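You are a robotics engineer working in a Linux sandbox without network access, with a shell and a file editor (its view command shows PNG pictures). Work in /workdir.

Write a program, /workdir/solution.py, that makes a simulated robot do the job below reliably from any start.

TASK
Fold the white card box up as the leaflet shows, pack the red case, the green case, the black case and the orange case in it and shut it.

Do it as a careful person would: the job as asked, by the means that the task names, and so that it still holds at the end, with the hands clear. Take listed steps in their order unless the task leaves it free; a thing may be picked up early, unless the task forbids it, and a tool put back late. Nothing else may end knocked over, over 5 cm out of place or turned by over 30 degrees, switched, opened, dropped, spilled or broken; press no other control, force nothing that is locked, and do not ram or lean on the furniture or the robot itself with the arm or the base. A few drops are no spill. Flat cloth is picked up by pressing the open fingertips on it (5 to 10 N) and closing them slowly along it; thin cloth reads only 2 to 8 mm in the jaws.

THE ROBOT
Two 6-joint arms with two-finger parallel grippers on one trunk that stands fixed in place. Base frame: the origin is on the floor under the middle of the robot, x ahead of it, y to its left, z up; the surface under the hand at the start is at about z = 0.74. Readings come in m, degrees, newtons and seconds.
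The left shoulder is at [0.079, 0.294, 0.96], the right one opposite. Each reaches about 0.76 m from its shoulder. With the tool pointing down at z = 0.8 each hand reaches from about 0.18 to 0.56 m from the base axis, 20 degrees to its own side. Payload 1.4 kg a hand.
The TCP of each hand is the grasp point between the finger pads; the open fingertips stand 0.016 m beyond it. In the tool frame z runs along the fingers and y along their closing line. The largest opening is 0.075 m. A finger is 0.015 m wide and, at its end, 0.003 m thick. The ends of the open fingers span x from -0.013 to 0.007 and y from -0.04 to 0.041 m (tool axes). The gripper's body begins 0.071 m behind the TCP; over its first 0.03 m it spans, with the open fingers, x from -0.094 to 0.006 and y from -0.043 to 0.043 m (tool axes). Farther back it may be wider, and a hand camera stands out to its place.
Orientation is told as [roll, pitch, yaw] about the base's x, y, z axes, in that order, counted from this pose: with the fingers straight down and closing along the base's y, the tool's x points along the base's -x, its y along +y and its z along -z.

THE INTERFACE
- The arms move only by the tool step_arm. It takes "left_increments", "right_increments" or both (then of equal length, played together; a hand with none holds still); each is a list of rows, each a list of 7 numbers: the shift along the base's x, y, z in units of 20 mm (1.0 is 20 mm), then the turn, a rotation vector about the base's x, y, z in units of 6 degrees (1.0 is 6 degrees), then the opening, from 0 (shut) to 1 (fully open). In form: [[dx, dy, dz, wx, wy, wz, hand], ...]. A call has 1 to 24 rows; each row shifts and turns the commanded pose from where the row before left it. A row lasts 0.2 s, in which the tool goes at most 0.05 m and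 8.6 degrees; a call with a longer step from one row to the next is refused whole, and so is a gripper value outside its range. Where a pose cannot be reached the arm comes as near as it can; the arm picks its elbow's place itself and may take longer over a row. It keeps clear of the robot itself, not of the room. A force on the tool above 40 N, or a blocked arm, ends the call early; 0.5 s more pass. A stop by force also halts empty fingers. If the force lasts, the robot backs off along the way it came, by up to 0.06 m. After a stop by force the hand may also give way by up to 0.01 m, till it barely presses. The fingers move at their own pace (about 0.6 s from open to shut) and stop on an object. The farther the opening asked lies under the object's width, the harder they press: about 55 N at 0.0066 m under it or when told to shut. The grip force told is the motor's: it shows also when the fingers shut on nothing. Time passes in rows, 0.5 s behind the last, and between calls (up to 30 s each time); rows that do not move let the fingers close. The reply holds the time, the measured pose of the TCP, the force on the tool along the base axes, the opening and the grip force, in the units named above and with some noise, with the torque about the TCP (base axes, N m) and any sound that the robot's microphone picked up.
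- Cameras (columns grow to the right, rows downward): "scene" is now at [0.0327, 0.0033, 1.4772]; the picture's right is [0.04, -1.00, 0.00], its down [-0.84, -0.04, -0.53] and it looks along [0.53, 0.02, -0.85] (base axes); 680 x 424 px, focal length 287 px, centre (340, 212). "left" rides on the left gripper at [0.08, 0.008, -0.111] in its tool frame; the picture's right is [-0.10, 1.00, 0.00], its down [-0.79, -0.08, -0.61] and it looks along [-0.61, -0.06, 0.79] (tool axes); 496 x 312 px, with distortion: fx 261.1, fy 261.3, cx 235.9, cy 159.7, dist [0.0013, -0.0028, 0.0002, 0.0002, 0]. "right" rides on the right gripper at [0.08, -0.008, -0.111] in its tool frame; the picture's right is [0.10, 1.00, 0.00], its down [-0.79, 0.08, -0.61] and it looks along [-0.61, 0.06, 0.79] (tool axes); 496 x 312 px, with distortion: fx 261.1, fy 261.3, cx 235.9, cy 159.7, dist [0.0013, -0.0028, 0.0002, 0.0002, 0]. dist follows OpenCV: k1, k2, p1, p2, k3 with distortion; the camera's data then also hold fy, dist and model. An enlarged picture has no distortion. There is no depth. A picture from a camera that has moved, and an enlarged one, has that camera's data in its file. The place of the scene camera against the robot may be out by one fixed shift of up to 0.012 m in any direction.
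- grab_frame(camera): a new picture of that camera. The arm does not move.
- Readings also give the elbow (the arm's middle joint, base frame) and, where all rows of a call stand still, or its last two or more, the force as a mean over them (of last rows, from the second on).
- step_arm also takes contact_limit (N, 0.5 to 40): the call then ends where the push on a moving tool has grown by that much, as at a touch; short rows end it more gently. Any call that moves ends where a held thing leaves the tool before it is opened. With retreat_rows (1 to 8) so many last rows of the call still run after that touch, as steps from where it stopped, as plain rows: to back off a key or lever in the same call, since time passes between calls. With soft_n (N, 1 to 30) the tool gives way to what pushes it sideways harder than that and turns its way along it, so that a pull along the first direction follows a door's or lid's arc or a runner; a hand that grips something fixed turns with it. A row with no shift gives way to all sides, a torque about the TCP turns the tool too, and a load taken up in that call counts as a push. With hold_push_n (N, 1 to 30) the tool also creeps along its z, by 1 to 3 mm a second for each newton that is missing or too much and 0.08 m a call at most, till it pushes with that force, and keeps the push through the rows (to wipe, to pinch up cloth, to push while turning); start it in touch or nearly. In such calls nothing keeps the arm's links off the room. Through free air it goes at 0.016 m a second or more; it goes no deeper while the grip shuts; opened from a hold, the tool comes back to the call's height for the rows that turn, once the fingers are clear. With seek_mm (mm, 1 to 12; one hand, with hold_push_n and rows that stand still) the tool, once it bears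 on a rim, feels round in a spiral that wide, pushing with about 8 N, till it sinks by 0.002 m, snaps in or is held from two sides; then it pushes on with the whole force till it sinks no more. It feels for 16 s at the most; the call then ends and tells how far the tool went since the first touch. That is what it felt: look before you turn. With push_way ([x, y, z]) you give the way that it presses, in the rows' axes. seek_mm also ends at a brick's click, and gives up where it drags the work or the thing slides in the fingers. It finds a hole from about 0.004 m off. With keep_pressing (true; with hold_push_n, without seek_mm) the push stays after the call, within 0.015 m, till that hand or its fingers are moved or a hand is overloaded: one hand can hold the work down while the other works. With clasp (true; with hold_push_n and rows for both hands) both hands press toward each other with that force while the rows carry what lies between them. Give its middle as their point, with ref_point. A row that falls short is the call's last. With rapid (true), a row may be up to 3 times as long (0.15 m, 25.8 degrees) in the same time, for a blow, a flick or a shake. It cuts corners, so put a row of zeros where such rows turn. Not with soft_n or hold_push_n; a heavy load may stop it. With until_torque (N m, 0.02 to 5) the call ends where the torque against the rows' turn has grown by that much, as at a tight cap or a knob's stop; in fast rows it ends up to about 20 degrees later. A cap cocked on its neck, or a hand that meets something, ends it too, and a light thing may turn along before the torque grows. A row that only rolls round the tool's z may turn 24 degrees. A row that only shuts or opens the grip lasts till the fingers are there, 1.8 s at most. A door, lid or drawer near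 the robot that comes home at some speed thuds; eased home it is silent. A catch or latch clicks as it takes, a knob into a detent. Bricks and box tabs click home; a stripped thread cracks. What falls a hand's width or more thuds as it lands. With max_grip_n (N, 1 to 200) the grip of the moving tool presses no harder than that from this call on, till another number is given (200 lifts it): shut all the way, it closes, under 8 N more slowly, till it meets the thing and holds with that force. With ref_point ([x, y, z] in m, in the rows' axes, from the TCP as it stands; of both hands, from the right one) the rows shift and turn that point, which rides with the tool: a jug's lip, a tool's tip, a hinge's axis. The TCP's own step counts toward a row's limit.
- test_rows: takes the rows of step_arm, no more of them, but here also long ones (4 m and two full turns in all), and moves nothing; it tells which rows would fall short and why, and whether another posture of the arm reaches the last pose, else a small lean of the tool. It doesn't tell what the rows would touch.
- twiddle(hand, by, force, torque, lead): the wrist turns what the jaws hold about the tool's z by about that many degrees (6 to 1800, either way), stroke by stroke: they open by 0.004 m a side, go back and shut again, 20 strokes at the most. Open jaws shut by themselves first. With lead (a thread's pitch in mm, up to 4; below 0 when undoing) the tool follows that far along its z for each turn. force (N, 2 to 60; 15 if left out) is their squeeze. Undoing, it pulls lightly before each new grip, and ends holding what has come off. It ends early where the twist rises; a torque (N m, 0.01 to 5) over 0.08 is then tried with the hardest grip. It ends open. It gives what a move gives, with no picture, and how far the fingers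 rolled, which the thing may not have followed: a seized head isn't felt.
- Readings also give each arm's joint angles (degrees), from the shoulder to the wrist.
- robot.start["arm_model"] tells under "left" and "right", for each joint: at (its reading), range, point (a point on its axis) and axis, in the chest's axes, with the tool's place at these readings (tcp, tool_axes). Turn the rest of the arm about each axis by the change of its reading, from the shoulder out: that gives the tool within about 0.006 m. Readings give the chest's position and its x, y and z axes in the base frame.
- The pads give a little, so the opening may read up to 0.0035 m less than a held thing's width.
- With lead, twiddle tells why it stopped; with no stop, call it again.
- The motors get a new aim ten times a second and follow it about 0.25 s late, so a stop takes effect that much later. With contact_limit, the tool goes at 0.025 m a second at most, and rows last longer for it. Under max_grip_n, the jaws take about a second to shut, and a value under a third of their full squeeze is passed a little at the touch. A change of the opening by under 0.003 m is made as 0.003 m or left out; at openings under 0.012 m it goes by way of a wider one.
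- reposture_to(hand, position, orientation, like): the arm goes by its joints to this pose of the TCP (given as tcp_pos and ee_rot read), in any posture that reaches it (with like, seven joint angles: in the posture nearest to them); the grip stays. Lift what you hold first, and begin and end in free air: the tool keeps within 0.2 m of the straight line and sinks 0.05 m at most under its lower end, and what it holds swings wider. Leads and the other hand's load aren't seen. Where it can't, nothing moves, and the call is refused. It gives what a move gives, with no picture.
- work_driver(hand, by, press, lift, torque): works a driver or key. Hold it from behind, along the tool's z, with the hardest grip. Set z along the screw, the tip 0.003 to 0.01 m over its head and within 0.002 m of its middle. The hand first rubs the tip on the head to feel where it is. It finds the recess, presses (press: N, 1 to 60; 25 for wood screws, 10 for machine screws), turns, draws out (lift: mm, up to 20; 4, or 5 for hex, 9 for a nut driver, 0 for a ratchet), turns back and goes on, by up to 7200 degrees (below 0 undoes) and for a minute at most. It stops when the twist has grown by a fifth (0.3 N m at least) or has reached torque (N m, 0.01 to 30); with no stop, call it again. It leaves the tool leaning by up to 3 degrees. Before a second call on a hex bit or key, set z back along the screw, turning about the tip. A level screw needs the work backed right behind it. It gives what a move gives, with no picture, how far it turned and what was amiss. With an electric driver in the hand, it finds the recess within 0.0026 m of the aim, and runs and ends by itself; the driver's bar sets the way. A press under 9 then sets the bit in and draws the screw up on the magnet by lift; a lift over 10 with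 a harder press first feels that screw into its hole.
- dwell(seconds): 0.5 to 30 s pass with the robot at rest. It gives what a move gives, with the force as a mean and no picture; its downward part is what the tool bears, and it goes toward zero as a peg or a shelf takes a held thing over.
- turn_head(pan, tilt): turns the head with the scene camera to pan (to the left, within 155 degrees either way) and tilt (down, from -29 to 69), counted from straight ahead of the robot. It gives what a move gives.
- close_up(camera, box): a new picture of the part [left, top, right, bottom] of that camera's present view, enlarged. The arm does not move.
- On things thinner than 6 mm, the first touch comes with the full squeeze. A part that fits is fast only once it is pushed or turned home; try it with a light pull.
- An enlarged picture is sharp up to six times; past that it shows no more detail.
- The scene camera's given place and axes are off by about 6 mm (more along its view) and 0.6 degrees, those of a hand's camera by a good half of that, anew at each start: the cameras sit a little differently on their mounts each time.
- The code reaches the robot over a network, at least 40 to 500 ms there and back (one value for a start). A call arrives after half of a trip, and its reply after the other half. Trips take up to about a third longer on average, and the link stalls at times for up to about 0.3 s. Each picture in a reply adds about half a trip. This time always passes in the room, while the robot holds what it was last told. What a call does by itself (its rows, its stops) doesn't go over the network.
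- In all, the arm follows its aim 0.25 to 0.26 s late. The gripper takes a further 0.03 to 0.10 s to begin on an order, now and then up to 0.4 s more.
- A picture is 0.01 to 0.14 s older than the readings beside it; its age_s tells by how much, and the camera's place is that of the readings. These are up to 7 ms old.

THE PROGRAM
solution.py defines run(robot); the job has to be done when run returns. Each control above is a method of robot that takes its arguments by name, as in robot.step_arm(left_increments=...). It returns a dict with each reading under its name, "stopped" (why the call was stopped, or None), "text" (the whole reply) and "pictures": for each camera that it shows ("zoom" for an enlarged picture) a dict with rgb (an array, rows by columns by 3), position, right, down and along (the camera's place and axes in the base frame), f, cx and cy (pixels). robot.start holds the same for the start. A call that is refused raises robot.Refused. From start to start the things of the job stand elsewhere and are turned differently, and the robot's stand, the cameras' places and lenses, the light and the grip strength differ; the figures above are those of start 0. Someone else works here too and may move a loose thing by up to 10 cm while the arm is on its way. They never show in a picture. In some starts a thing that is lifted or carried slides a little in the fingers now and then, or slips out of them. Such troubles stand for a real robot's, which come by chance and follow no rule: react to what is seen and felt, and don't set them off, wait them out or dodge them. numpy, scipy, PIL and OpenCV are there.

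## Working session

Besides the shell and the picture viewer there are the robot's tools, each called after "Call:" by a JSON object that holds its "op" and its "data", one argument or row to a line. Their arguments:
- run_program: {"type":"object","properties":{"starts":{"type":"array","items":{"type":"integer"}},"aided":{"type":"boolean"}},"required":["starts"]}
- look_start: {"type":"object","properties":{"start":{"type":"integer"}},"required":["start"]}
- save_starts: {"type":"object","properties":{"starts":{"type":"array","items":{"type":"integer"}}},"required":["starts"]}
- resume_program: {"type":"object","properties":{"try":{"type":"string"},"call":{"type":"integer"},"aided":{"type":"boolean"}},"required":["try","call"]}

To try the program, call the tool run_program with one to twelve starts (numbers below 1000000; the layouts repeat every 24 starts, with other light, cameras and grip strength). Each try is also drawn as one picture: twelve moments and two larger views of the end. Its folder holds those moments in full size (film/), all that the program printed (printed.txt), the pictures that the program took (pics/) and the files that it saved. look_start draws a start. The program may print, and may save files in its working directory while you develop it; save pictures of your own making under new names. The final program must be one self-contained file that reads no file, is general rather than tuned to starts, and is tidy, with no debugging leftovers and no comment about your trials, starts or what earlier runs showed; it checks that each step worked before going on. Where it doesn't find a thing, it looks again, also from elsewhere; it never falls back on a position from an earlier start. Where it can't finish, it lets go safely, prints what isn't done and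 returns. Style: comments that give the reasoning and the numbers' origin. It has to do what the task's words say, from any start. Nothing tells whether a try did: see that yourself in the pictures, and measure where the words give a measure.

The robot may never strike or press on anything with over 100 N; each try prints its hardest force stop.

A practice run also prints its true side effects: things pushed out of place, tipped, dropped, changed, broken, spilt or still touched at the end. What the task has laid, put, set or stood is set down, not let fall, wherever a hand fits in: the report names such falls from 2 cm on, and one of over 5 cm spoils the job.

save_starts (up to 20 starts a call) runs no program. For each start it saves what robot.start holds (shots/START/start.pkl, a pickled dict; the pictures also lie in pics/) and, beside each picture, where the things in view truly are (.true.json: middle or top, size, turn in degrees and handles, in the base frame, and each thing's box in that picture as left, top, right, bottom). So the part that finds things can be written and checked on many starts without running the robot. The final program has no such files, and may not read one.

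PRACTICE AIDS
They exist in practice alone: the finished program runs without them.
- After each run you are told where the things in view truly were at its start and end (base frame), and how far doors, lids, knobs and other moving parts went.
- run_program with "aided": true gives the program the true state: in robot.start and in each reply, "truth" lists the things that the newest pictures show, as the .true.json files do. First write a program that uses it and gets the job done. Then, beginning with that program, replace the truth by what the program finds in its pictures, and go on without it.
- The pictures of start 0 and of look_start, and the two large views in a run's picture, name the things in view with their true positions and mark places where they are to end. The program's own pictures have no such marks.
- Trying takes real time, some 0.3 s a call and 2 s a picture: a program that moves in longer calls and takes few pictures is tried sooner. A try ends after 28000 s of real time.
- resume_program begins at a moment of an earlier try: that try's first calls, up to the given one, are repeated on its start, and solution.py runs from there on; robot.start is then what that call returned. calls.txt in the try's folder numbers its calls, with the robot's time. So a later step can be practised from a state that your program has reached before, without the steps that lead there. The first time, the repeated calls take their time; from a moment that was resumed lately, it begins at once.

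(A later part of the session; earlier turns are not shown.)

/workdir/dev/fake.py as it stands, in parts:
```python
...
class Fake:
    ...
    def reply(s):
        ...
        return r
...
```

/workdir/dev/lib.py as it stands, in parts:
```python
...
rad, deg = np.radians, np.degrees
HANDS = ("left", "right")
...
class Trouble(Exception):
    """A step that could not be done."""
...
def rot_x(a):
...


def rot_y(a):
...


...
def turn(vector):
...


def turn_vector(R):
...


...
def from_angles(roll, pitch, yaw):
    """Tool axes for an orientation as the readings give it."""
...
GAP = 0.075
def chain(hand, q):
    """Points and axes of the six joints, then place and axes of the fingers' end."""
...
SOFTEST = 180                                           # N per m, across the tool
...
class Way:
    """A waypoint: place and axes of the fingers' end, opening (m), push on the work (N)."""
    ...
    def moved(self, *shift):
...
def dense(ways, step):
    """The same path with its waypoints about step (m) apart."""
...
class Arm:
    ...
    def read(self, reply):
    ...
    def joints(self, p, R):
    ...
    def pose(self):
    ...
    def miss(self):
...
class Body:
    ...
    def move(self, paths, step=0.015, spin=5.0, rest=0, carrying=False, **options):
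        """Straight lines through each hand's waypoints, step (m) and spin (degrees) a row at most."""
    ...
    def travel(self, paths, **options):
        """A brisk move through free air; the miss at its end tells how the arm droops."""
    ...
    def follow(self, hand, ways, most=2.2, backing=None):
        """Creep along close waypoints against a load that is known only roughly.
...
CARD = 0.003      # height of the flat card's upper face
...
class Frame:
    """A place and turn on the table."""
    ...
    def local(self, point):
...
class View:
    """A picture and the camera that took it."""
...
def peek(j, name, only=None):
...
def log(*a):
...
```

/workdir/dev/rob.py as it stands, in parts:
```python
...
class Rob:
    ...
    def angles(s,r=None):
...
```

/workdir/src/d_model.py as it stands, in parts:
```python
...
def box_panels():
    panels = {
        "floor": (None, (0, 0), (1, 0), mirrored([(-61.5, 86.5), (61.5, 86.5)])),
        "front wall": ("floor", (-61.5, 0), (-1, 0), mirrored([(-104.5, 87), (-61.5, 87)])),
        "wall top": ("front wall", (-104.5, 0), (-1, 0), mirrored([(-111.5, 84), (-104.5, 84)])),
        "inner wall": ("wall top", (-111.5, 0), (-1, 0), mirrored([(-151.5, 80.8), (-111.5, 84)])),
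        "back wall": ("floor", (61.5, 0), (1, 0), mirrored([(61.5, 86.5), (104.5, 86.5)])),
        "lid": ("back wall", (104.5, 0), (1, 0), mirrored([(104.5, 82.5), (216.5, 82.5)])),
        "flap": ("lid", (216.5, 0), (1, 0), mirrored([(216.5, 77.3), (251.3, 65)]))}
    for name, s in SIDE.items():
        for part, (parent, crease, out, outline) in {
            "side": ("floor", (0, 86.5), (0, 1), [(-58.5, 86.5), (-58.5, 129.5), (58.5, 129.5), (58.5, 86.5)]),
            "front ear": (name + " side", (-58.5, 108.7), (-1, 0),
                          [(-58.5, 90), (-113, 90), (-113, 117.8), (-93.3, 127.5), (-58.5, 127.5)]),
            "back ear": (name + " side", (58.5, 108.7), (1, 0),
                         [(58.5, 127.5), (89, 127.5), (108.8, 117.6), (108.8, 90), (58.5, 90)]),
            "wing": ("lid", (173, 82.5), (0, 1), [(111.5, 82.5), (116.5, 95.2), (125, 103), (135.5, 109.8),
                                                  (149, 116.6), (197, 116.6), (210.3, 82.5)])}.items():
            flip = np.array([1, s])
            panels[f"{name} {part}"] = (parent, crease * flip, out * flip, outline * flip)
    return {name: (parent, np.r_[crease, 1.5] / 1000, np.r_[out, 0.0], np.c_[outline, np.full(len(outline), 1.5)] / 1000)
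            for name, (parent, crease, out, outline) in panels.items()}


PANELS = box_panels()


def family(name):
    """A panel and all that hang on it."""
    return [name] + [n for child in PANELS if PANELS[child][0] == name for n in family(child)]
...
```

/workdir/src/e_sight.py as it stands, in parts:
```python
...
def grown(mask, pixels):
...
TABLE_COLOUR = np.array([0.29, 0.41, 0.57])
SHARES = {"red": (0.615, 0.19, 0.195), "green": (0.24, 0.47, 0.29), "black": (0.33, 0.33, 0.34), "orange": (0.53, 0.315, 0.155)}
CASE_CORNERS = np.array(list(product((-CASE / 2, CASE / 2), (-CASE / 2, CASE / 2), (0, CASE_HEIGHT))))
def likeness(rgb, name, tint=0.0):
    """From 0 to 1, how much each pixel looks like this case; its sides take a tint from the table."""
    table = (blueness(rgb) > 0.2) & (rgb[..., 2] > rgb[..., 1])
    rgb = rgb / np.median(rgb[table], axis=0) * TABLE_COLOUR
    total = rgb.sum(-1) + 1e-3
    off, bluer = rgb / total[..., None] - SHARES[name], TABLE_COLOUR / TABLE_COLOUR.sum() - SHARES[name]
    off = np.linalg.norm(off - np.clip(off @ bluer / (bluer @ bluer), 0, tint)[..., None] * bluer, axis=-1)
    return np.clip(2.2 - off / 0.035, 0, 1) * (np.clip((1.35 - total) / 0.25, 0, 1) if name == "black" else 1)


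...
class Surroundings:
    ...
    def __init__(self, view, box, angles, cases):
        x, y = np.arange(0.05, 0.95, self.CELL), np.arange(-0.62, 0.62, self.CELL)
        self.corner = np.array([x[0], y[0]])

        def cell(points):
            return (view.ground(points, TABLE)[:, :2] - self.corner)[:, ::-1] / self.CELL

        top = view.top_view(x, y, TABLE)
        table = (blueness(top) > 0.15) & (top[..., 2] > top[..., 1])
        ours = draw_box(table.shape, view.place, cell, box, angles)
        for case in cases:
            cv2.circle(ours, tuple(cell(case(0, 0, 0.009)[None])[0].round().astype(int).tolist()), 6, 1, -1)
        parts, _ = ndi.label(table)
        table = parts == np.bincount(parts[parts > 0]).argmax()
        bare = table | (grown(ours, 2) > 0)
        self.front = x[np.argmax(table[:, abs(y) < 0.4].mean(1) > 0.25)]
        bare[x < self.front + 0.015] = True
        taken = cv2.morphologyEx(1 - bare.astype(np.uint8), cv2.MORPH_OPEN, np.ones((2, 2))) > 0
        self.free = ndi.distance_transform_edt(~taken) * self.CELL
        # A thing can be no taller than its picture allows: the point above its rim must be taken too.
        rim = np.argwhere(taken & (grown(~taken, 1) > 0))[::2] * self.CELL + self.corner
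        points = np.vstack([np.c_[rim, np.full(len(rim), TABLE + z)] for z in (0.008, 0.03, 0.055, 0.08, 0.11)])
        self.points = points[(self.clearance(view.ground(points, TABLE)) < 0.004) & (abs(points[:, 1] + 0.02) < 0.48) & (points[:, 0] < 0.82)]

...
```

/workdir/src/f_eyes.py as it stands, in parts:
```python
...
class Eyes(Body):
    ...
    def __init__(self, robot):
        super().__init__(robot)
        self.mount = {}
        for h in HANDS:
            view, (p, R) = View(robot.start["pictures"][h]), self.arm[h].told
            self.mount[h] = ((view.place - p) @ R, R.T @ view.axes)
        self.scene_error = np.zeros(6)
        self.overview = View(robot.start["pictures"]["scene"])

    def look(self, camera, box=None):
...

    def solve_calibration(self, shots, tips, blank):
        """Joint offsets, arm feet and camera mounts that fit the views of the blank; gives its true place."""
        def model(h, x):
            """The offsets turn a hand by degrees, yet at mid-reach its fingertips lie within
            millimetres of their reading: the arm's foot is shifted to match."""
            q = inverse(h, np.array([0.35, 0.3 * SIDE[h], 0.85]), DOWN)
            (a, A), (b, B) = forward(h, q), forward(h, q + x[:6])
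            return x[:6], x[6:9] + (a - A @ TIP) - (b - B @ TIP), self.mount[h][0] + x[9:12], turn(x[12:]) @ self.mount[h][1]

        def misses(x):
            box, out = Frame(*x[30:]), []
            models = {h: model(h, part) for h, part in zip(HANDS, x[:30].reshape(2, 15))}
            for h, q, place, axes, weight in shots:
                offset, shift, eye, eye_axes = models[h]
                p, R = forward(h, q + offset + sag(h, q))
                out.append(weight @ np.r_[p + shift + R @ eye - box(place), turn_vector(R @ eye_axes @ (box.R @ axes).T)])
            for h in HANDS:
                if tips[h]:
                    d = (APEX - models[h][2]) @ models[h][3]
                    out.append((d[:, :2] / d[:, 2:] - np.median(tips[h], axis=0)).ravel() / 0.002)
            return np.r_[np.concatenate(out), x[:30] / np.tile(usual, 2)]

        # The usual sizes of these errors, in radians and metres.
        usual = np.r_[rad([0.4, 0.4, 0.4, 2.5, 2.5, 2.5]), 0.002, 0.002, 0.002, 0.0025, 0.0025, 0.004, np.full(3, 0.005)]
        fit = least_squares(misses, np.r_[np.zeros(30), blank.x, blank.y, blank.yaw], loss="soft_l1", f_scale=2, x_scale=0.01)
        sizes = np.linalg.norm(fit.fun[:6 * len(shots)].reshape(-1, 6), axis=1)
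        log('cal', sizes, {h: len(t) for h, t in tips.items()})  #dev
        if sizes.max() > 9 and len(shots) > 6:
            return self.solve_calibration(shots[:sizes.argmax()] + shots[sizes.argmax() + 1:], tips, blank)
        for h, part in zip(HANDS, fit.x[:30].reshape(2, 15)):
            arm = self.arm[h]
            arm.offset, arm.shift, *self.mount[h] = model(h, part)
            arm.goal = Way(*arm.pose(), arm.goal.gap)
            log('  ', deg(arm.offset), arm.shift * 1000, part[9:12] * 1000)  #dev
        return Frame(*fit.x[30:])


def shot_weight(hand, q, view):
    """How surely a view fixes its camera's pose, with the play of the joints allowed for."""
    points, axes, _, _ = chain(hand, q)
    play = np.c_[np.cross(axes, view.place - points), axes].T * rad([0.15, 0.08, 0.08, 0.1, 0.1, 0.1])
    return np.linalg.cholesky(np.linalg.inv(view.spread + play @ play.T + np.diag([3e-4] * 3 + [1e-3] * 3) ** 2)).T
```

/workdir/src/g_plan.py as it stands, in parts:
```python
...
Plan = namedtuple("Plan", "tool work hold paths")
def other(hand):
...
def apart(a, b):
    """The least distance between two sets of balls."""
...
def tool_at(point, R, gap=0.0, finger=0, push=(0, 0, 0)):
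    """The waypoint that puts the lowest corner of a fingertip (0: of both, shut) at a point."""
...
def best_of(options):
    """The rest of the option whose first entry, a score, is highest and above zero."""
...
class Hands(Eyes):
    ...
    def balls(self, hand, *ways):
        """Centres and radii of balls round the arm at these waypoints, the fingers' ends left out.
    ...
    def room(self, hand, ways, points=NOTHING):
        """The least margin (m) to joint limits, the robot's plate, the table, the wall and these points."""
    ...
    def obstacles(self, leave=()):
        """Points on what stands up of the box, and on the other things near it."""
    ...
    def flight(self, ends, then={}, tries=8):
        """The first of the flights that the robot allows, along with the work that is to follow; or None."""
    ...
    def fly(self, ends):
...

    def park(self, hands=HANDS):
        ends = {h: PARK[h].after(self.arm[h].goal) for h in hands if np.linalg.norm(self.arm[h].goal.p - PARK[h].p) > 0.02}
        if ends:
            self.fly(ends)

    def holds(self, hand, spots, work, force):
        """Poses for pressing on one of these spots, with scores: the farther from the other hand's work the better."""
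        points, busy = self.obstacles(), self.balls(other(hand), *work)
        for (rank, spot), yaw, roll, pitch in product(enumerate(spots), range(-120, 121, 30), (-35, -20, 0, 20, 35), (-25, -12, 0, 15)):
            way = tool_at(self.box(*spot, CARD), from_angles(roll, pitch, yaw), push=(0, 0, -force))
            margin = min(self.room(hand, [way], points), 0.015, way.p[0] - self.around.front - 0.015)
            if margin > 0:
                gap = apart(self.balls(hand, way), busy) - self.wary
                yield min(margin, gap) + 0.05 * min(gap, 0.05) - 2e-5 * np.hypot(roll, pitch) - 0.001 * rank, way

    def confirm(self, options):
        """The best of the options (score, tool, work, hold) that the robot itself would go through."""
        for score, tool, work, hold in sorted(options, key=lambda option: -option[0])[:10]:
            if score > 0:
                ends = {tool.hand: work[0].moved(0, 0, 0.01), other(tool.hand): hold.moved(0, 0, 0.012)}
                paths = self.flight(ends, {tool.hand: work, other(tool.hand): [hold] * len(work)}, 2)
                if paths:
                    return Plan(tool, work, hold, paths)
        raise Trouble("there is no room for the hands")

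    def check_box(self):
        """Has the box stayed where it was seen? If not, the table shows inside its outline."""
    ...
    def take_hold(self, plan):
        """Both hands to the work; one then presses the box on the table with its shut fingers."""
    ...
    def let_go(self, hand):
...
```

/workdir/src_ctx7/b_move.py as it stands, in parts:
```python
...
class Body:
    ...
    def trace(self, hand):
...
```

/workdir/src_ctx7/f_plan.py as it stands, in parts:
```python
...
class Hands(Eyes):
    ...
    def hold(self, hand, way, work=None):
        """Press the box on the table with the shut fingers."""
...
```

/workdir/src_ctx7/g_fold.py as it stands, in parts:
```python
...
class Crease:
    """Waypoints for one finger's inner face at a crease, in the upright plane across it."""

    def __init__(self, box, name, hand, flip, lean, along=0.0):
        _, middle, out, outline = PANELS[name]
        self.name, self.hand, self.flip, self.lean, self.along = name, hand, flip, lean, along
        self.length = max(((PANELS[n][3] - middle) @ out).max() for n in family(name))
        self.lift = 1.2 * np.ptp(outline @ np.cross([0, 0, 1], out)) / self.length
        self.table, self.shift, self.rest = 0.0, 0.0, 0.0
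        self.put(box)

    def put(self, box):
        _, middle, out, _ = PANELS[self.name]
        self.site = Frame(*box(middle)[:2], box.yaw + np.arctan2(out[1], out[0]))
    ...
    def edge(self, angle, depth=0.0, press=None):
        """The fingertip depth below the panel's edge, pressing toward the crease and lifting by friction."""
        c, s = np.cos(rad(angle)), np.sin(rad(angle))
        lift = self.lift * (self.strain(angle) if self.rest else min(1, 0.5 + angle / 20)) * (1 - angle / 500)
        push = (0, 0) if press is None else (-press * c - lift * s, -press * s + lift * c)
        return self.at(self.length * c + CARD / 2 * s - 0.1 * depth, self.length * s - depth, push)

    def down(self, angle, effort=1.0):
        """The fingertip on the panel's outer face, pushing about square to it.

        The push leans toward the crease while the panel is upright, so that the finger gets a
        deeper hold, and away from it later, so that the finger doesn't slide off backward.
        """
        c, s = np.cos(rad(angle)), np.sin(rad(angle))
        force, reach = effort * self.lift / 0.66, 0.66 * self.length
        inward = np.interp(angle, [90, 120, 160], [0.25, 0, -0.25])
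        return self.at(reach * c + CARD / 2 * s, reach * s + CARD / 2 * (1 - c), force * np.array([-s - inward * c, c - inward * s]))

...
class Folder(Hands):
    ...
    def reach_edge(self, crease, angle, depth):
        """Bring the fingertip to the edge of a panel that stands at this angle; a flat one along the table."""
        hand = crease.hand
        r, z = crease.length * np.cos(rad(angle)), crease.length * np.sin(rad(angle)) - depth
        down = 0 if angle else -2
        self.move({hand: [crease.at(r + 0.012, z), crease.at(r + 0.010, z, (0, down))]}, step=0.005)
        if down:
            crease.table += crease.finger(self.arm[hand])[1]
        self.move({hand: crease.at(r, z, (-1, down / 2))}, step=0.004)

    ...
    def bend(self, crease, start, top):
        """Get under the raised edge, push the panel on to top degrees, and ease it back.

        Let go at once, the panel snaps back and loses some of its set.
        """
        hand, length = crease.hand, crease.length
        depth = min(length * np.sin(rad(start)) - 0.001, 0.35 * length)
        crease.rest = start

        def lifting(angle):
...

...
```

```bash
cd /workdir; python3 - <<'E'
p='/workdir/src/e_sight.py'; s=open(p).read()
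s=s.replace('"red": (0.615, 0.19, 0.195)','"red": (0.585, 0.205, 0.21)')
s=s.replace("(bluer @ bluer), 0, tint)","(bluer @ bluer), -tint / 2, tint)")
s=s.replace("bare = table | (grown(ours, 2) > 0)","bare = table | (grown(ours, 3) > 0)")
open(p,'w').write(s)

p='/workdir/src/f_eyes.py'; s=open(p).read()
s=s.replace('''        self.overview = View(robot.start["pictures"]["scene"])
''','''        self.overview = None
''')
s=s.replace('''    def solve_calibration(self, shots, tips, blank):
        """Joint offsets, arm feet and camera mounts that fit the views of the blank; gives its true place."""''',
'''    def solve_calibration(self, shots, tips, scene, fitted, blank):
        """Joint offsets, arm feet and camera mounts that fit the views of the blank; gives its true place.

        Each shot holds a hand's joint angles and the view fitted to the blank at its presumed
        place; scene is the head's view as told, and fitted the same one fitted to the blank.
        """''')
s=s.replace('''        def misses(x):
            box, out = Frame(*x[30:]), []
''','''        def miss(place, axes, view, box):
            return np.r_[place - box(blank.local(view.place)), turn_vector(axes @ (box.R @ blank.R.T @ view.axes).T)]

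        def misses(x):
            box, out = Frame(*x[36:]), []
''')
s=s.replace('''            for h, q, place, axes, weight in shots:
''','''            for (h, q, view), weight in zip(shots, weights):
''')
s=s.replace('''                out.append(weight @ np.r_[p + shift + R @ eye - box(place), turn_vector(R @ eye_axes @ (box.R @ axes).T)])
''','''                out.append(weight @ miss(p + shift + R @ eye, R @ eye_axes, view, box))
            out.append(sureness(fitted.spread) @ miss(scene.place + x[30:33], turn(x[33:36]) @ scene.axes, fitted, box))
''')
s=s.replace("return np.r_[np.concatenate(out), x[:30] / np.tile(usual, 2)]","return np.r_[np.concatenate(out), x[:36] / np.r_[usual, usual, np.full(3, 0.008), np.full(3, 0.01)]]")
s=s.replace('''        fit = least_squares(misses, np.r_[np.zeros(30), blank.x''','''        weights = [sureness(view.spread + joint_play(h, q, view.place)) for h, q, view in shots]
        fit = least_squares(misses, np.r_[np.zeros(36), blank.x''')
s=s.replace("shots[sizes.argmax() + 1:], tips, blank)","shots[sizes.argmax() + 1:], tips, scene, fitted, blank)")
s=s.replace('''        return Frame(*fit.x[30:])
''','''        self.scene_error = fit.x[30:36]
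        log('   scene', self.scene_error[:3] * 1000, deg(self.scene_error[3:]), fit.fun[6 * len(shots):][:6])  #dev
        return Frame(*fit.x[36:])
''')
s=s[:s.index("def shot_weight")]+'''def joint_play(hand, q, place):
    """The spread of a hand camera's pose that comes from the play of the joints."""
    points, axes, _, _ = chain(hand, q)
    play = np.c_[np.cross(axes, place - points), axes].T * rad([0.15, 0.08, 0.08, 0.1, 0.1, 0.1])
    return play @ play.T + np.diag([3e-4] * 3 + [1e-3] * 3) ** 2


def sureness(spread):
    return np.linalg.cholesky(np.linalg.inv(spread)).T
'''
open(p,'w').write(s)

p='/workdir/src/g_plan.py'; s=open(p).read()
a=s.index("    def holds(self"); b=s.index("    def confirm(self")
s=s[:a]+'''    def holds(self, hand, spots, force):
        """Poses for pressing on one of these spots of the card, each with its margin and a cost."""
        points = self.obstacles()
        for (rank, spot), yaw, roll, pitch in product(enumerate(spots), range(-120, 121, 30), (-35, -20, 0, 20, 35), (-25, -12, 0, 15)):
            way = tool_at(self.box(*spot, CARD), from_angles(roll, pitch, yaw), push=(0, 0, -force))
            yield min(self.room(hand, [way], points), self.on_table(way.p)), 2e-5 * np.hypot(roll, pitch) + 0.001 * rank, way

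    def on_table(self, point):
        return point[0] - self.around.front - 0.012 - self.wary

    def team_up(self, tools, holds):
        """Join the best tools (score, tool, work) of each hand with the other hand's holds that keep clear of the work."""
        options = []
        for hand in HANDS:
            best = sorted((option for option in tools if option[0] > 0 and option[1].hand == hand), key=lambda option: -option[0])[:2]
            usable = [(margin, cost, way, self.balls(other(hand), way)) for margin, cost, way in holds(other(hand)) if margin > 0] if best else []
            for score, tool, work in best:
                busy, pairs = self.balls(hand, *work), []
                for margin, cost, way, there in usable:
                    gap = apart(there, busy) - self.wary
                    if gap > 0:
                        pairs.append((score + min(margin, gap, 0.015) + 0.05 * min(gap, 0.05) - cost, tool, work, way))
                options += sorted(pairs, key=lambda option: -option[0])[:3]
        return self.confirm(options)

'''+s[b:]
s=s.replace('''            if score > 0:
                ends = {tool.hand: work[0].moved(0, 0, 0.01), other(tool.hand): hold.moved(0, 0, 0.012)}
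                paths = self.flight(ends, {tool.hand: work, other(tool.hand): [hold] * len(work)}, 2)
                if paths:
                    return Plan(tool, work, hold, paths)
''','''            ends = {tool.hand: work[0].moved(0, 0, 0.01), other(tool.hand): hold.moved(0, 0, 0.012)}
            paths = self.flight(ends, {tool.hand: work, other(tool.hand): [hold] * len(work)}, 2)
            if paths:
                log('  plan', round(score, 4), tool.hand, {k: v for k, v in vars(tool).items() if k in ('flip', 'lean', 'pitch')})  #dev
                return Plan(tool, work, hold, paths)
''').replace("for score, tool, work, hold in sorted(options, key=lambda option: -option[0])[:10]","for score, tool, work, hold in sorted(options, key=lambda option: -option[0])[:8]")
open(p,'w').write(s)
E
cat > src/h_fold.py <<'E'


# ---------------------------------------------------------------- folding a panel up from the table
# A crease springs back to about 0.6 x (its farthest bend - 12 degrees), so sides and wings are
# bent as far as they go. The flap is bent to 90 only: it has to point down into the box later.

def fold_recipe(name):
    """Spots for the holding hand (box frame), its force, and the angle to bend to."""
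    away = -np.sign(PANELS[name][1][1])
    if "side" in name:
        return [(0, 0.035 * away), (0, 0.01 * away)], 16, 133
    if "wing" in name:
        return [(0.135, 0.03 * away), (0.135, 0), (0.17, 0.03 * away)], 22, 176
    if name == "flap":
        return [(0.13, 0), (0.13, 0.04), (0.13, -0.04)], 22, 90
    return [(0.02, 0), (0.02, 0.02), (0.02, -0.02), (0.03, 0)], 16, 78


class Crease:
    """Waypoints for one finger's inner face at a crease, in the upright plane across it.

    flip picks the finger, and lean tilts the hand along the crease. r is the distance outward
    from the crease and z the height above the table.
    """

    def __init__(self, box, name, hand, flip, lean, along=0.0):
        _, middle, out, outline = PANELS[name]
        self.name, self.hand, self.flip, self.lean, self.along = name, hand, flip, lean, along
        self.site = Frame(*box(middle)[:2], box.yaw + np.arctan2(out[1], out[0]))
        self.length = max(((PANELS[n][3] - middle) @ out).max() for n in family(name))
        # Force at the edge that makes the crease yield: it takes 1.2 N m for each metre of its length.
        self.lift = 1.2 * np.ptp(outline @ np.cross([0, 0, 1], out)) / self.length
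        self.press = min(2 + 2.7 * self.lift, 15)
        self.table, self.shift, self.rest = 0.0, 0.0, 0.0   # what touching has told of z and r; the angle at rest

    def at(self, r, z, push=(0, 0), tilt=9, gap=0.045):
        R = self.site.R @ rot_y(rad(tilt)) @ rot_x(rad(-self.flip * self.lean)) @ from_angles(0, 0, -90 * self.flip)
        return tool_at(self.site(r + self.shift, self.along, z + self.table), R, gap, self.flip, self.site.R @ [push[0], 0, push[1]])

    def finger(self, arm):
        """r and z of the working fingertip."""
        p, R = arm.pose()
        r, _, z = self.site.local(2 * p - tool_at(p, R, arm.goal.gap, self.flip).p)
        return r - self.shift, z - self.table

    def strain(self, angle):
        """The share of its full resistance that the crease gives at an angle."""
        return np.clip((angle - self.rest) / (0.7 * self.rest + 14), 0, 1)

    def edge(self, angle, depth, press):
        """The fingertip depth below the panel's edge, pressing toward the crease and lifting by friction."""
        c, s = np.cos(rad(angle)), np.sin(rad(angle))
        lift = self.lift * (self.strain(angle) if self.rest else min(1, 0.5 + angle / 20)) * (1 - angle / 500)
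        return self.at(self.length * c + CARD / 2 * s - 0.1 * depth, self.length * s - depth, (-press * c - lift * s, -press * s + lift * c))

    def down(self, angle, effort=1.0):
        """The fingertip on the panel's outer face, pushing about square to it.

        The push leans toward the crease while the panel is upright, so that the finger gets a
        deeper hold, and away from it later, so that the finger doesn't slide off backward.
        """
        c, s = np.cos(rad(angle)), np.sin(rad(angle))
        force, reach = effort * self.lift / 0.66, 0.66 * self.length
        inward = np.interp(angle, [90, 120, 160], [0.25, 0, -0.25])
        return self.at(reach * c + CARD / 2 * s, reach * s + CARD / 2 * (1 - c), force * np.array([-s - inward * c, c - inward * s]))

    def work(self, top):
        """The key poses of the fold."""
        ways = [self.at(self.length + 0.012, 0), self.edge(25, 0, self.press), self.edge(min(top, 90), 0.012, 0)]
        if self.name == "front wall":
            return ways + [self.at(0.046, 0.01, tilt=-17), self.at(0.013, 0.047, tilt=0), self.at(0.006, 0.025, tilt=0)]
        return ways + [self.down(min(top, 150))]


class Folder(Hands):
    """One hand holds the card down, and a finger of the other folds a panel."""

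    def plan_fold(self, name):
        spots, force, top = fold_recipe(name)
        points, tools = self.obstacles(family(name)), []
        for hand, flip, lean in product(HANDS, (1, -1), (0, 12, 24, -12, -24)):
            crease = Crease(self.box, name, hand, flip, lean)
            work = crease.work(top)
            margin = min(self.room(hand, work, points), 0.012, self.on_table(crease.site(crease.length + 0.012, 0, 0)))
            tools.append((margin * (1 - abs(lean) / 120), crease, work))
        return self.team_up(tools, lambda hand: self.holds(hand, spots, force))

    def fold(self, plan):
        crease = plan.tool
        self.take_hold(plan)
        self.bend(crease, self.loosen(crease), fold_recipe(crease.name)[2])
        self.let_go(other(crease.hand))

    def reach_edge(self, crease, angle, depth):
        """Bring the fingertip to the edge of a panel that stands at this angle; a flat one along the table."""
        hand = crease.hand
        r, z = crease.length * np.cos(rad(angle)), crease.length * np.sin(rad(angle)) - depth
        down = 0 if angle else -2
        self.move({hand: [crease.at(r + 0.012, z), crease.at(r + 0.010, z, (0, down))]}, step=0.005)
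        if down:
            crease.table += crease.finger(self.arm[hand])[1]
        self.move({hand: crease.at(r, z, (-1, down / 2))}, step=0.004)

    def loosen(self, crease):
        """Pry a flat panel up by its edge, far enough that a gap stays under it; gives its angle then."""
        hand, arm, length = crease.hand, self.arm[crease.hand], crease.length
        if length * np.sin(rad(self.angles[crease.name])) > 0.007:
            return self.angles[crease.name]
        self.reach_edge(crease, 0, 0)
        self.move({hand: crease.at(length, 0, (-crease.press, -2))})
        self.trace(crease)  #dev
        for angle in range(12, 66, 6):
            self.move({hand: [crease.edge(angle - d, 0, crease.press) for d in ((8, 4, 0) if angle == 12 else (0,))]})
            self.trace(crease)  #dev
            r, z = crease.finger(arm)
            if np.hypot(r, z) < length - 0.01:
                self.move({hand: [crease.at(r, z + 0.005), crease.at(length + 0.012, z + 0.005)]})
                raise Trouble(f"the finger slipped off the {crease.name}")
            if z > length * np.sin(rad(25)):
                break
        self.move({hand: [crease.edge(4, 0, 0.7 * crease.press), crease.at(length + 0.010, 0.004)]}, step=0.004)
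        self.peek(crease.name)  #dev
        return 5.6 if crease.name == "front wall" else 10

    def bend(self, crease, start, top):
        """Get under the raised edge, push the panel on to top degrees, and ease it back.

        Let go at once, the panel snaps back and loses some of its set.
        """
        hand, length = crease.hand, crease.length
        depth = min(length * np.sin(rad(start)) - 0.001, 0.35 * length)
        crease.rest = start

        def lifting(angle):
            return crease.edge(angle, depth, crease.lift * np.interp(angle, [20, 60], [1.5, 0.3]))

        self.reach_edge(crease, start, depth)
        if start < 25:
            self.move({hand: lifting(start)}, step=0.004)
            crease.shift += np.clip(crease.finger(self.arm[hand])[0] - length * np.cos(rad(start + 5)), -0.006, 0.006)
        ways = [lifting(a) for a in np.arange(start, 60, 8.0)]
        ways += [crease.down(a, crease.strain(a) * np.interp(a, [85, 115], [0.85, 1]))
                 for a in np.linspace(max(start, 80), min(top, 164), 9)]
        self.crease = crease  #dev
        if self.follow(hand, dense(ways, 0.004)) and top > 164:
            self.move({hand: crease.down(top, 1.7)}, step=0.0015)
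        self.trace(crease); self.peek(crease.name)  #dev
        r, z = crease.finger(self.arm[hand])
        reached = min(deg(np.arctan2(z, r)) % 360, top)
        crease.rest = 0.6 * (reached - 12)
        self.move({hand: [crease.down(a, 0.8 * crease.strain(a)) for a in np.linspace(reached - 10, max(crease.rest - 20, 10), 6)]}, step=0.003)
E
cat > src/i_ears.py <<'E'


# ---------------------------------------------------------------- the ears

class Gate:
    """The two fingers astride a side wall: the inner one sweeps the ear in, the outer one backs the wall."""

    # mm beyond the ear's crease and inward from the wall, opening, outward lean, push along and across
    SWEEP = [(40, -26, 20, 17, 0, 0), (40, 0, 20, 17, 0, 0.8), (33, 18, 24, 17, -0.6, 0.7), (20, 27, 55, 10, -1.2, 0),
             (2, 27, 60, 4, -1.4, -0.5), (-11, 26, 60, 3, -1.4, -0.6), (-12, 25, 28, 3, -1.4, 0), (-28, 25, 28, 3, -2.3, 0)]
    PINCH = [(-28, 1.5, 0, 3, -1, 0)]
    BACK = [(-28, 25, 28, 3, 0, 0), (-12, 25, 28, 3, 0, 0), (-4, 28, 55, 3, 0, 0), (12, 28, 55, 3, 0, 0)]

    def __init__(self, name, hand, flip, pitch):
        self.name, self.hand, self.flip, self.pitch = name, hand, flip, pitch
        self.end, self.side = np.sign(PANELS[name][1][:2])

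    def axes(self, beyond):
        """The tool's axes, and how far the finger's leading edge stands before its middle at the ear's top."""
        pitch = self.pitch * np.interp(beyond, [15, 40], [1, 0.4 if self.pitch > 15 else 1])
        R = rot_y(rad(self.end * pitch)) @ from_angles(0, 0, 90 - 90 * self.flip)
        rim = np.array([[6, 0, 0], [6, 0, -17], [-6, 0, 0], [-23, 0, -17]]) @ R.T
        return R, (-self.end * rim[:, 0]).max()

    def ways(self, box, table):
        """Waypoints by the inner finger's leading edge, its tip 22 mm above the table."""
        out = []
        for beyond, inward, gap, lean, along, across in table:
            R, lead = self.axes(beyond)
            R = rot_x(rad(-self.side * lean)) @ R
            point = np.array([self.end * (58.5 + beyond + lead), self.side * (86.5 - inward), 22])
            middle = (point + gap / 2 * self.side * R[:, 1] * np.sign(R[1, 1])) / 1000
            out.append(Way(box(middle), box.R @ R, gap / 1000, box.R @ [self.end * along, -self.side * across, 0]))
        return out


class Ears(Folder):
    """An ear is pinched flat against its side wall, and springs back to a right angle."""

    def plan_ear(self, name):
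        points, tools = self.obstacles(family(PANELS[name][0])), []
        away = -np.sign(PANELS[name][1][1])
        for hand, flip, pitch in product(HANDS, (1, -1), (-20, -10, 0, 10, 20, 30)):
            gate = Gate(name, hand, flip, pitch)
            # An ear that is half folded already is met on its way.
            work = gate.ways(self.box, Gate.SWEEP[3 if self.angles[name] > 62 else 0:])
            margin = min(self.room(hand, work[:-3] + work[-1:], points), 0.006)
            tools.append((0.02 + margin - 5e-4 * gate.axes(0)[1] - 5e-5 * abs(pitch) if margin > 0 else 0, gate, work))
        return self.team_up(tools, lambda hand: self.holds(hand, [(0, 0.04 * away), (0, 0.02 * away)], 16))

    def fold_ear(self, plan):
        gate, hand = plan.tool, plan.tool.hand
        self.take_hold(plan)
        self.move({hand: [plan.work[0].moved(0, 0, 0)] + plan.work[1:]}, step=0.006)
        self.peek(gate.name)  #dev
        self.move({hand: gate.ways(self.box, Gate.PINCH)}, step=0.003, rest=2, max_grip_n=15)
        self.peek(gate.name)  #dev
        self.move({hand: gate.ways(self.box, Gate.BACK)}, step=0.004)
        self.let_go(other(hand))
E
cat > src/k_wall.py <<'E'


# ---------------------------------------------------------------- the front wall

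class Roller(Ears):
    """The front wall is kinked at its top, rolled over the ears, and pressed till its tabs click."""

    def kink(self, plan):
        """Stand the wall up, pinch it just above its top crease, and lay it back with that part kept upright."""
        crease, hand = plan.tool, plan.tool.hand

        def held(wall, tilt, gap=0.0, push=(0, 0)):
            return crease.at(0.046 * np.cos(rad(wall)) + gap / 2, 0.046 * np.sin(rad(wall)) + CARD / 2, push, tilt, gap)

        self.take_hold(plan)
        start = self.loosen(crease)
        depth = min(crease.length * np.sin(rad(start)), 0.016)
        self.reach_edge(crease, start, depth)
        self.move({hand: [crease.edge(angle, max(depth, deeper), crease.lift * np.interp(angle, [10, 60], [1.8, 0.3]))
                          for angle, deeper in zip(np.linspace(start, 78, 6), np.linspace(depth, 0.012, 6))]}, step=0.004)
        self.trace(crease); self.peek('front wall')  #dev
        self.move({hand: [held(78, 9, 0.02, (-1, 0)), held(78, 9, 0.02, (-1, 0)), held(78, 9)]}, step=0.006, max_grip_n=30, rest=3)
        self.trace(crease); self.peek('front wall')  #dev
        if self.arm[hand].gap < 0.001:
            raise Trouble("the fingers missed the front wall")
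        self.move({hand: [held(55, -5), held(30, -12), held(8, -17, 0, (0, -2))]}, step=0.004, spin=3.0, rest=1)
        self.trace(crease); self.peek('front wall')  #dev
        self.move({hand: [held(20, -10), held(33, 0)]}, step=0.004, spin=3.0)
        self.move({hand: held(33, 0, 0.03)}, rest=2)
        self.move({hand: self.arm[hand].goal.moved(0, 0, 0.06)})
        self.let_go(other(hand))

    def plan_roll(self, name):
        spots, force, _ = fold_recipe(name)
        points, tools = self.obstacles(family(name) + family("left side") + family("right side")), []
        for hand, flip, lean in product(HANDS, (1, -1), (0, 12, -12)):
            roll = Roll(self.box, name, hand, flip, lean)
            work = roll.ways(Roll.OVER)[::2]
            margin = min(self.room(hand, work + roll.ways(Roll.HOME)[-1:], points), 0.012)
            tools.append((margin * (1 - abs(lean) / 60), roll, work))
        return self.team_up(tools, lambda hand: self.holds(hand, spots, force))

    def roll(self, plan):
        """The outer finger stands the wall up, then the inner one rolls its upper part down over the ears."""
        roll, hand, helper = plan.tool, plan.tool.hand, other(plan.tool.hand)
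        self.take_hold(plan)
        self.move({hand: roll.ways(Roll.OVER)}, step=0.005)
        self.trace(roll); self.peek('front wall')  #dev
        self.angles.update({"front wall": 78, "wall top": 66, "inner wall": 19})
        self.let_go(helper)
        for name in SIDES:
            self.press_side(helper, name)
            self.trace(roll); self.peek('front wall')  #dev
        self.park([helper])
        self.move({hand: roll.ways(Roll.HOME)}, step=0.004, max_grip_n=200)
        self.trace(roll); self.peek('front wall')  #dev
        self.move({hand: roll.ways(Roll.PINCH)}, rest=4, step=0.005)
        self.trace(roll); self.peek('front wall')  #dev
        self.angles.update(LOCKED)
        # The wall is 9 mm thick: the grip eases to about 10 N so that the inner wall can sink.
        self.move({hand: Way(gap=0.0075, push=(0, 0, -2))}, rest=2)
        self.press_top(helper)
        self.move({hand: Way(gap=0.03)}, rest=3)
        self.let_go(helper)
        self.move({hand: Way(gap=GAP)}, rest=1)

    def press_side(self, hand, name):
        """Push a side wall upright for a moment, so that its ear slips under the wall's top."""
        points, there = self.obstacles([name]), self.balls(other(hand), self.arm[other(hand)].goal)
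        options = []
        for flip, lean, along in product((1, -1), range(-30, 31, 10), (0, 0.015, 0.03)):
            crease = Crease(self.box, name, hand, flip, lean, -np.sign(PANELS[name][1][1]) * along)
            ways = [crease.at(0.026, 0.028, (0, 0), 5, 0.04), crease.at(0.001, 0.028, (-2.2, 0), 0, 0.03)]
            margin = min(self.room(hand, ways, points), 0.008)
            if margin > 0:
                options.append((0.012 + min(margin, apart(self.balls(hand, *ways), there)) - 0.05 * along - 2e-5 * abs(lean), ways))
        ways = self.reach(hand, options)
        self.move({hand: ways[1]}, step=0.005, rest=1)
        self.move({hand: ways[0]}, step=0.006)

    def press_top(self, hand):
        """Shut fingers lean over the floor and press their sloping edge on the wall's top, till the tabs click."""
        there, options = self.balls(other(hand), self.arm[other(hand)].goal), []
        for v, yaw, pitch, roll in product((-0.07, -0.055, -0.04, 0.04, 0.055, 0.07), range(-30, 31, 15), (20, 28, 36), range(-20, 21, 10)):
            R = self.box.R @ from_angles(roll, pitch, yaw)
            way = Way(self.box(-0.055, v, 0.048) - R @ [-0.014, 0, -0.008], R, 0.0)
            margin = min(self.room(hand, [way]), 0.01)
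            if margin > 0:
                margin += min(apart(self.balls(hand, way), there), 0.03) - 1e-4 * (abs(roll) + pitch) - 0.05 * abs(v)
                options.append((margin, [way.moved(0, 0, 0.012), way]))
        self.move({hand: self.reach(hand, options)[1]}, step=0.005)
        for force in (10, 16, 21, 25, 28, 31):
            self.move({hand: Way(push=(0, 0, -force))}, rest=2)
            log('   press', force, self.box.local(self.arm[hand].pose()[0]) * 1000, 'click' in self.reply['text']); self.peek('front wall')  #dev
            if "click" in self.reply["text"]:
                break


class Roll(Crease):
    """The fingers astride the front wall."""

    # r and z (mm) of the inner fingertip, the hand's tilt, opening (mm), push outward and upward
    OVER = [(72, 50, 20, 44, 0, 0), (53, 53, 20, 44, -0.5, 0), (33, 61, 20, 44, -1.4, 0), (12, 65, 20, 44, -2, -1.2),
            (-9, 61, 20, 44, -2, -3), (-20, 55, 20, 44, -1, -6)]
    HOME = [(-25, 45, 15, 36, 1, -6.5), (-28, 35, 8, 32, 1, -7.5), (-27, 25, 0, 30, 1, -6.5), (-31, 13, 0, 33, 0.5, -6),
            (-31, 3, 0, 33, 0, -4)]
    PINCH = [(-4, 3, 0, 0, 0, -2)]

    def ways(self, table):
        return [self.at((r + gap * np.cos(rad(tilt))) / 1000, (z - gap * np.sin(rad(tilt))) / 1000, push, tilt, gap / 1000)
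                for r, z, tilt, gap, *push in table]
E
cat > src/l_lid.py <<'E'


# ---------------------------------------------------------------- the lid

LID, HEIGHT = 0.112, 0.0445     # the lid's length, and the height of its crease on the upright back wall


class Hinge(Crease):
    """The back wall and the lid as one chain, pushed by the fingers from behind."""

    TILT, REACH = 32, 0.06

    def __init__(self, box, hand, flip, lean):
        super().__init__(box, "back wall", hand, flip, lean)

    def at(self, r, z, push=(0, 0), gap=0.0):
        return super().at(r, z, push, self.TILT, gap)

    def on_flap(self, angle, flap, gap=0.0, lift=0.0, off=0.0):
        """The fingers astride the flap, 18 mm deep less off, with the back wall raised by angle.

        The push is square to the lid: the back wall's crease then has the longer lever and
        yields, while the lid's own only flexes by some 9 degrees.
        """
        slopes = rad(np.cumsum([angle, min(angle, 9) * (lift > 0), flap]))
        r, z = np.array([np.cos(slopes), np.sin(slopes)]) @ [0.043, LID, 0.017 + off]
        way = Crease.at(self, r, z + CARD / 2, lift * np.array([-np.sin(slopes[1]), np.cos(slopes[1])]), 90 - deg(slopes[2]), 0.0)
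        way.p, way.gap = self.site(r, self.along, z + CARD / 2), gap
        return way

    def on_lid(self, slope, gap=0.0):
        """The leading fingertip on the lid, slope degrees open; the other one trails by gap."""
        c, s = np.cos(rad(slope)), np.sin(rad(slope))
        r, z = -self.REACH * c + CARD / 2 * s, HEIGHT + self.REACH * s + CARD / 2 * c
        push = (-np.interp(slope, [24, 45, 90], [0.9, 1.4, 3.1]), -3 * min(2 * c, 1))
        return self.at(r + gap * np.cos(rad(self.TILT)), z - gap * np.sin(rad(self.TILT)), push, gap)

    def astride(self, slope, push=(0, 0)):
        """One fingertip on the lid and one behind the back wall."""
        gap = 0.066
        z = HEIGHT + CARD / 2 + (gap * np.cos(rad(self.TILT)) - CARD / 2) * np.tan(rad(slope))
        return self.at(CARD / 2, z - gap * np.sin(rad(self.TILT)), np.add(push, (0, -3)), gap)


class Tuck(Crease):
    """The shut fingers on the flap's outer face, from the front."""

    def __init__(self, box, hand, flip, lean, rest):
        super().__init__(box, "front wall", hand, flip, lean)
        self.rest = rest

    def on_flap(self, slope, bend, off=0.0):
        """With the lid slope degrees open and the flap bent by bend; off is a distance from its face."""
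        lever, c, s = 0.024, np.cos(rad(bend - slope)), np.sin(rad(bend - slope))
        r = LID * np.cos(rad(slope)) + lever * c + (CARD / 2 + off) * s - 0.123
        z = HEIGHT + LID * np.sin(rad(slope)) - lever * s + (CARD / 2 + off) * c
        force = 0.17 / lever * self.strain(bend)
        return self.at(r, z, (-force * s, -force * c), 35, 0.0)


class Closer(Roller):
    """One hand brings the lid over from behind; the other holds the box, then tucks the flap in."""

    def paddles(self, hand):
        """Holds with the end of the shut fingers' sloping edge on the top of the front wall."""
        for v, yaw, pitch, roll in product((-0.05, -0.025, 0, 0.025, 0.05), range(150, 211, 15), (28, 36), (-15, 0, 15)):
            R = self.box.R @ from_angles(roll, pitch, yaw)
            way = Way(self.box(-0.051, v, 0.046) - R @ [-0.006, 0, 0], R, 0.0, self.box.R @ [3.5, 0, -24])
            yield min(self.room(hand, [way]) - 0.002, self.on_table(way.p)), 1e-4 * (abs(roll) + 0.3 * abs(yaw - 180)) + 0.2 * abs(v), way

    def tucks(self, hand):
        options = []
        for flip, lean in product((1, -1), (0, 12, -12)):
            tuck = Tuck(self.box, hand, flip, lean, self.angles["flap"])
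            margin = min(self.room(hand, [tuck.on_flap(24, tuck.rest), tuck.on_flap(17, 100)]), 0.015)
            options.append((margin * (1 - abs(lean) / 60), tuck))
        return options

    def plan_lid(self, name):
        flap, tools = self.angles["flap"], []
        points = self.obstacles(PANELS.keys() - {"floor"})
        for hand, flip, lean in product(HANDS, (1, -1), (0, 12, -12)):
            hinge = Hinge(self.box, hand, flip, lean)
            work = [hinge.at(0.16, 0.05), hinge.on_lid(90), hinge.on_lid(40)]
            if self.angles["back wall"] < 18:
                work = [hinge.on_flap(0, flap, 0.024, 0, 0.03), hinge.on_flap(0, flap), hinge.on_flap(55, flap, 0, 1.3)] + work
            margin = min(self.room(hand, work + [hinge.astride(24, (-7, 0)), hinge.astride(0, (0, -6))], points), 0.015)
            if margin > 0 and max(score for score, _ in self.tucks(other(hand))) > 0:
                tools.append((margin * (1 - abs(lean) / 60), hinge, work))
        return self.team_up(tools, self.paddles)

    def close_lid(self, plan):
        hinge, back, front = plan.tool, plan.tool.hand, other(plan.tool.hand)
        self.take_hold(plan)
        if self.angles["back wall"] < 18:
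            self.lift_lid(hinge)
        self.move({back: [hinge.at(0.16, 0.05), hinge.at(0.12, 0.05, (-1, 0)), hinge.at(0.09, 0.055, (-1.8, 0)), hinge.at(0.062, 0.058, (-2.2, 0)),
                          hinge.at(0.045, 0.08, (-2.2, 0)), hinge.at(0.02, 0.098, (-2.2, 0))]}, step=0.008)
        self.trace(hinge); self.peek('back wall')  #dev
        self.move({back: [hinge.on_lid(s) for s in (90, 75, 60, 50, 40)] + [hinge.on_lid(40, GAP)]}, step=0.006)
        self.trace(hinge); self.peek('back wall')  #dev
        self.let_go(front)
        self.move({front: self.arm[front].goal.moved(self.box.R @ [-0.06, 0, 0.02])})
        self.move({back: [hinge.on_lid(24, GAP), hinge.astride(24, (-1, 0))]}, step=0.005)
        self.trace(hinge); self.peek('back wall')  #dev
        self.angles.update({"back wall": 90, "lid": 66})
        self.tuck_in(hinge, *best_of(self.tucks(front)))
        self.let_go(back)

    def lift_lid(self, hinge):
        """Lift the lid by its flap, so that it stays high enough for the fingers to get under it."""
        hand, flap = hinge.hand, self.angles["flap"]
        self.move({hand: [hinge.on_flap(0, flap, 0.024, 0, 0.03), hinge.on_flap(0, flap, 0.024)]}, step=0.008)
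        self.move({hand: Way(gap=0.0)}, rest=4, max_grip_n=15)
        self.trace(hinge); self.peek('back wall')  #dev
        if self.arm[hand].gap < 0.001:
            raise Trouble("the fingers missed the flap")
        self.move({hand: [hinge.on_flap(a, flap, 0, 1.3 * min(a / 12, 1)) for a in (4, 9, 16, 24, 34, 44, 55)]}, step=0.008, spin=3.0)
        self.trace(hinge); self.peek('back wall')  #dev
        self.move({hand: [hinge.on_flap(44, flap, 0, 0.8), hinge.on_flap(27, flap), hinge.on_flap(27, flap, 0.03)]}, step=0.008, spin=3.0, rest=1)
        self.move({hand: [hinge.on_flap(27, flap, 0.03, 0, 0.03), hinge.at(0.19, 0.11), hinge.at(0.16, 0.05)]})

    def tuck_in(self, hinge, tuck):
        """Bend the flap past square, so that its edge clears the front wall, and press the lid down."""
        back, front = hinge.hand, tuck.hand
        outward, stiffen, bend = hinge.site.R[:, 0], [0.0], 101

        def backing(way, slope=24):
            """The hand behind the box answers the push on the flap, and keeps its place."""
            stiffen[0] -= 0.7 * SOFTEST * self.arm[back].miss() @ outward
            return {back: hinge.astride(slope, (stiffen[0] - max(way.push @ outward, 1), 0))}

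        self.fly({front: tuck.on_flap(24, tuck.rest, 0.015)})
        self.crease = tuck  #dev
        self.follow(front, dense([tuck.on_flap(24, a) for a in np.linspace(tuck.rest, bend, 8)], 0.003), backing=backing)
        self.trace(hinge); self.peek('back wall')  #dev
        low = tuck.on_flap(17, bend)
        low.push = self.arm[front].goal.push + [0, 0, -1]
        behind = backing(low, 14)
        behind[back].push += [0, 0, -2]
        self.move({front: low, **behind}, step=0.003)
        self.trace(tuck); self.trace(hinge); self.peek('back wall')  #dev
        self.move({front: Way(), back: hinge.astride(11, (-1, -2))}, step=0.003)
        self.move({front: low.moved([0, 0, 0.015] - 0.03 * outward)})
        self.trace(hinge); self.peek('back wall')  #dev
        self.move({back: hinge.astride(0, (-1, -5))}, step=0.003)
        self.trace(hinge); self.peek('back wall')  #dev

    def press_lid(self):
        """Press a lid home that stands only a little open."""
        options = [(margin - cost + 0.002, h, way) for h in HANDS for margin, cost, way in self.holds(h, [(-0.02, 0)], 10)]
        hand, way = best_of([(min(score, 0.01) - 0.01 * abs(way.R[2, :2]).sum(), h, way) for score, h, way in options])
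        self.fly({hand: way.moved(0, 0, 0.09)})
        self.check_box()
        self.move({hand: Way(way.p + [0, 0, HEIGHT - CARD / 2], push=way.push)}, step=0.004, rest=1)
        self.let_go(hand)
E
python3 - <<'E'
p='/workdir/src/g_plan.py'; s=open(p).read()
s=s.replace('''    def park(self, hands=HANDS):''','''    def reach(self, hand, options):
        """Fly to the start of the best waypoints among these options (score, waypoints) that the robot allows."""
        for score, ways in sorted(options, key=lambda option: -option[0])[:8]:
            paths = self.flight({hand: ways[0]}, {hand: ways}, 3) if score > 0 else None
            if paths:
                self.travel(paths)
                return ways
        raise Trouble(f"there is no room for the {hand} hand")

    def park(self, hands=HANDS):''')
open(p,'w').write(s)
p='/workdir/src/d_model.py'; s=open(p).read()
s=s.replace('''PANELS = box_panels()
''','''PANELS = box_panels()
SIDES = ("left side", "right side")
# Once its tabs are in their slots, the front wall holds these panels square.
LOCKED = dict.fromkeys(SIDES + ("left front ear", "right front ear", "front wall", "wall top", "inner wall"), 90.0)
''')
open(p,'w').write(s)
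E
```

```text
(no output)
```

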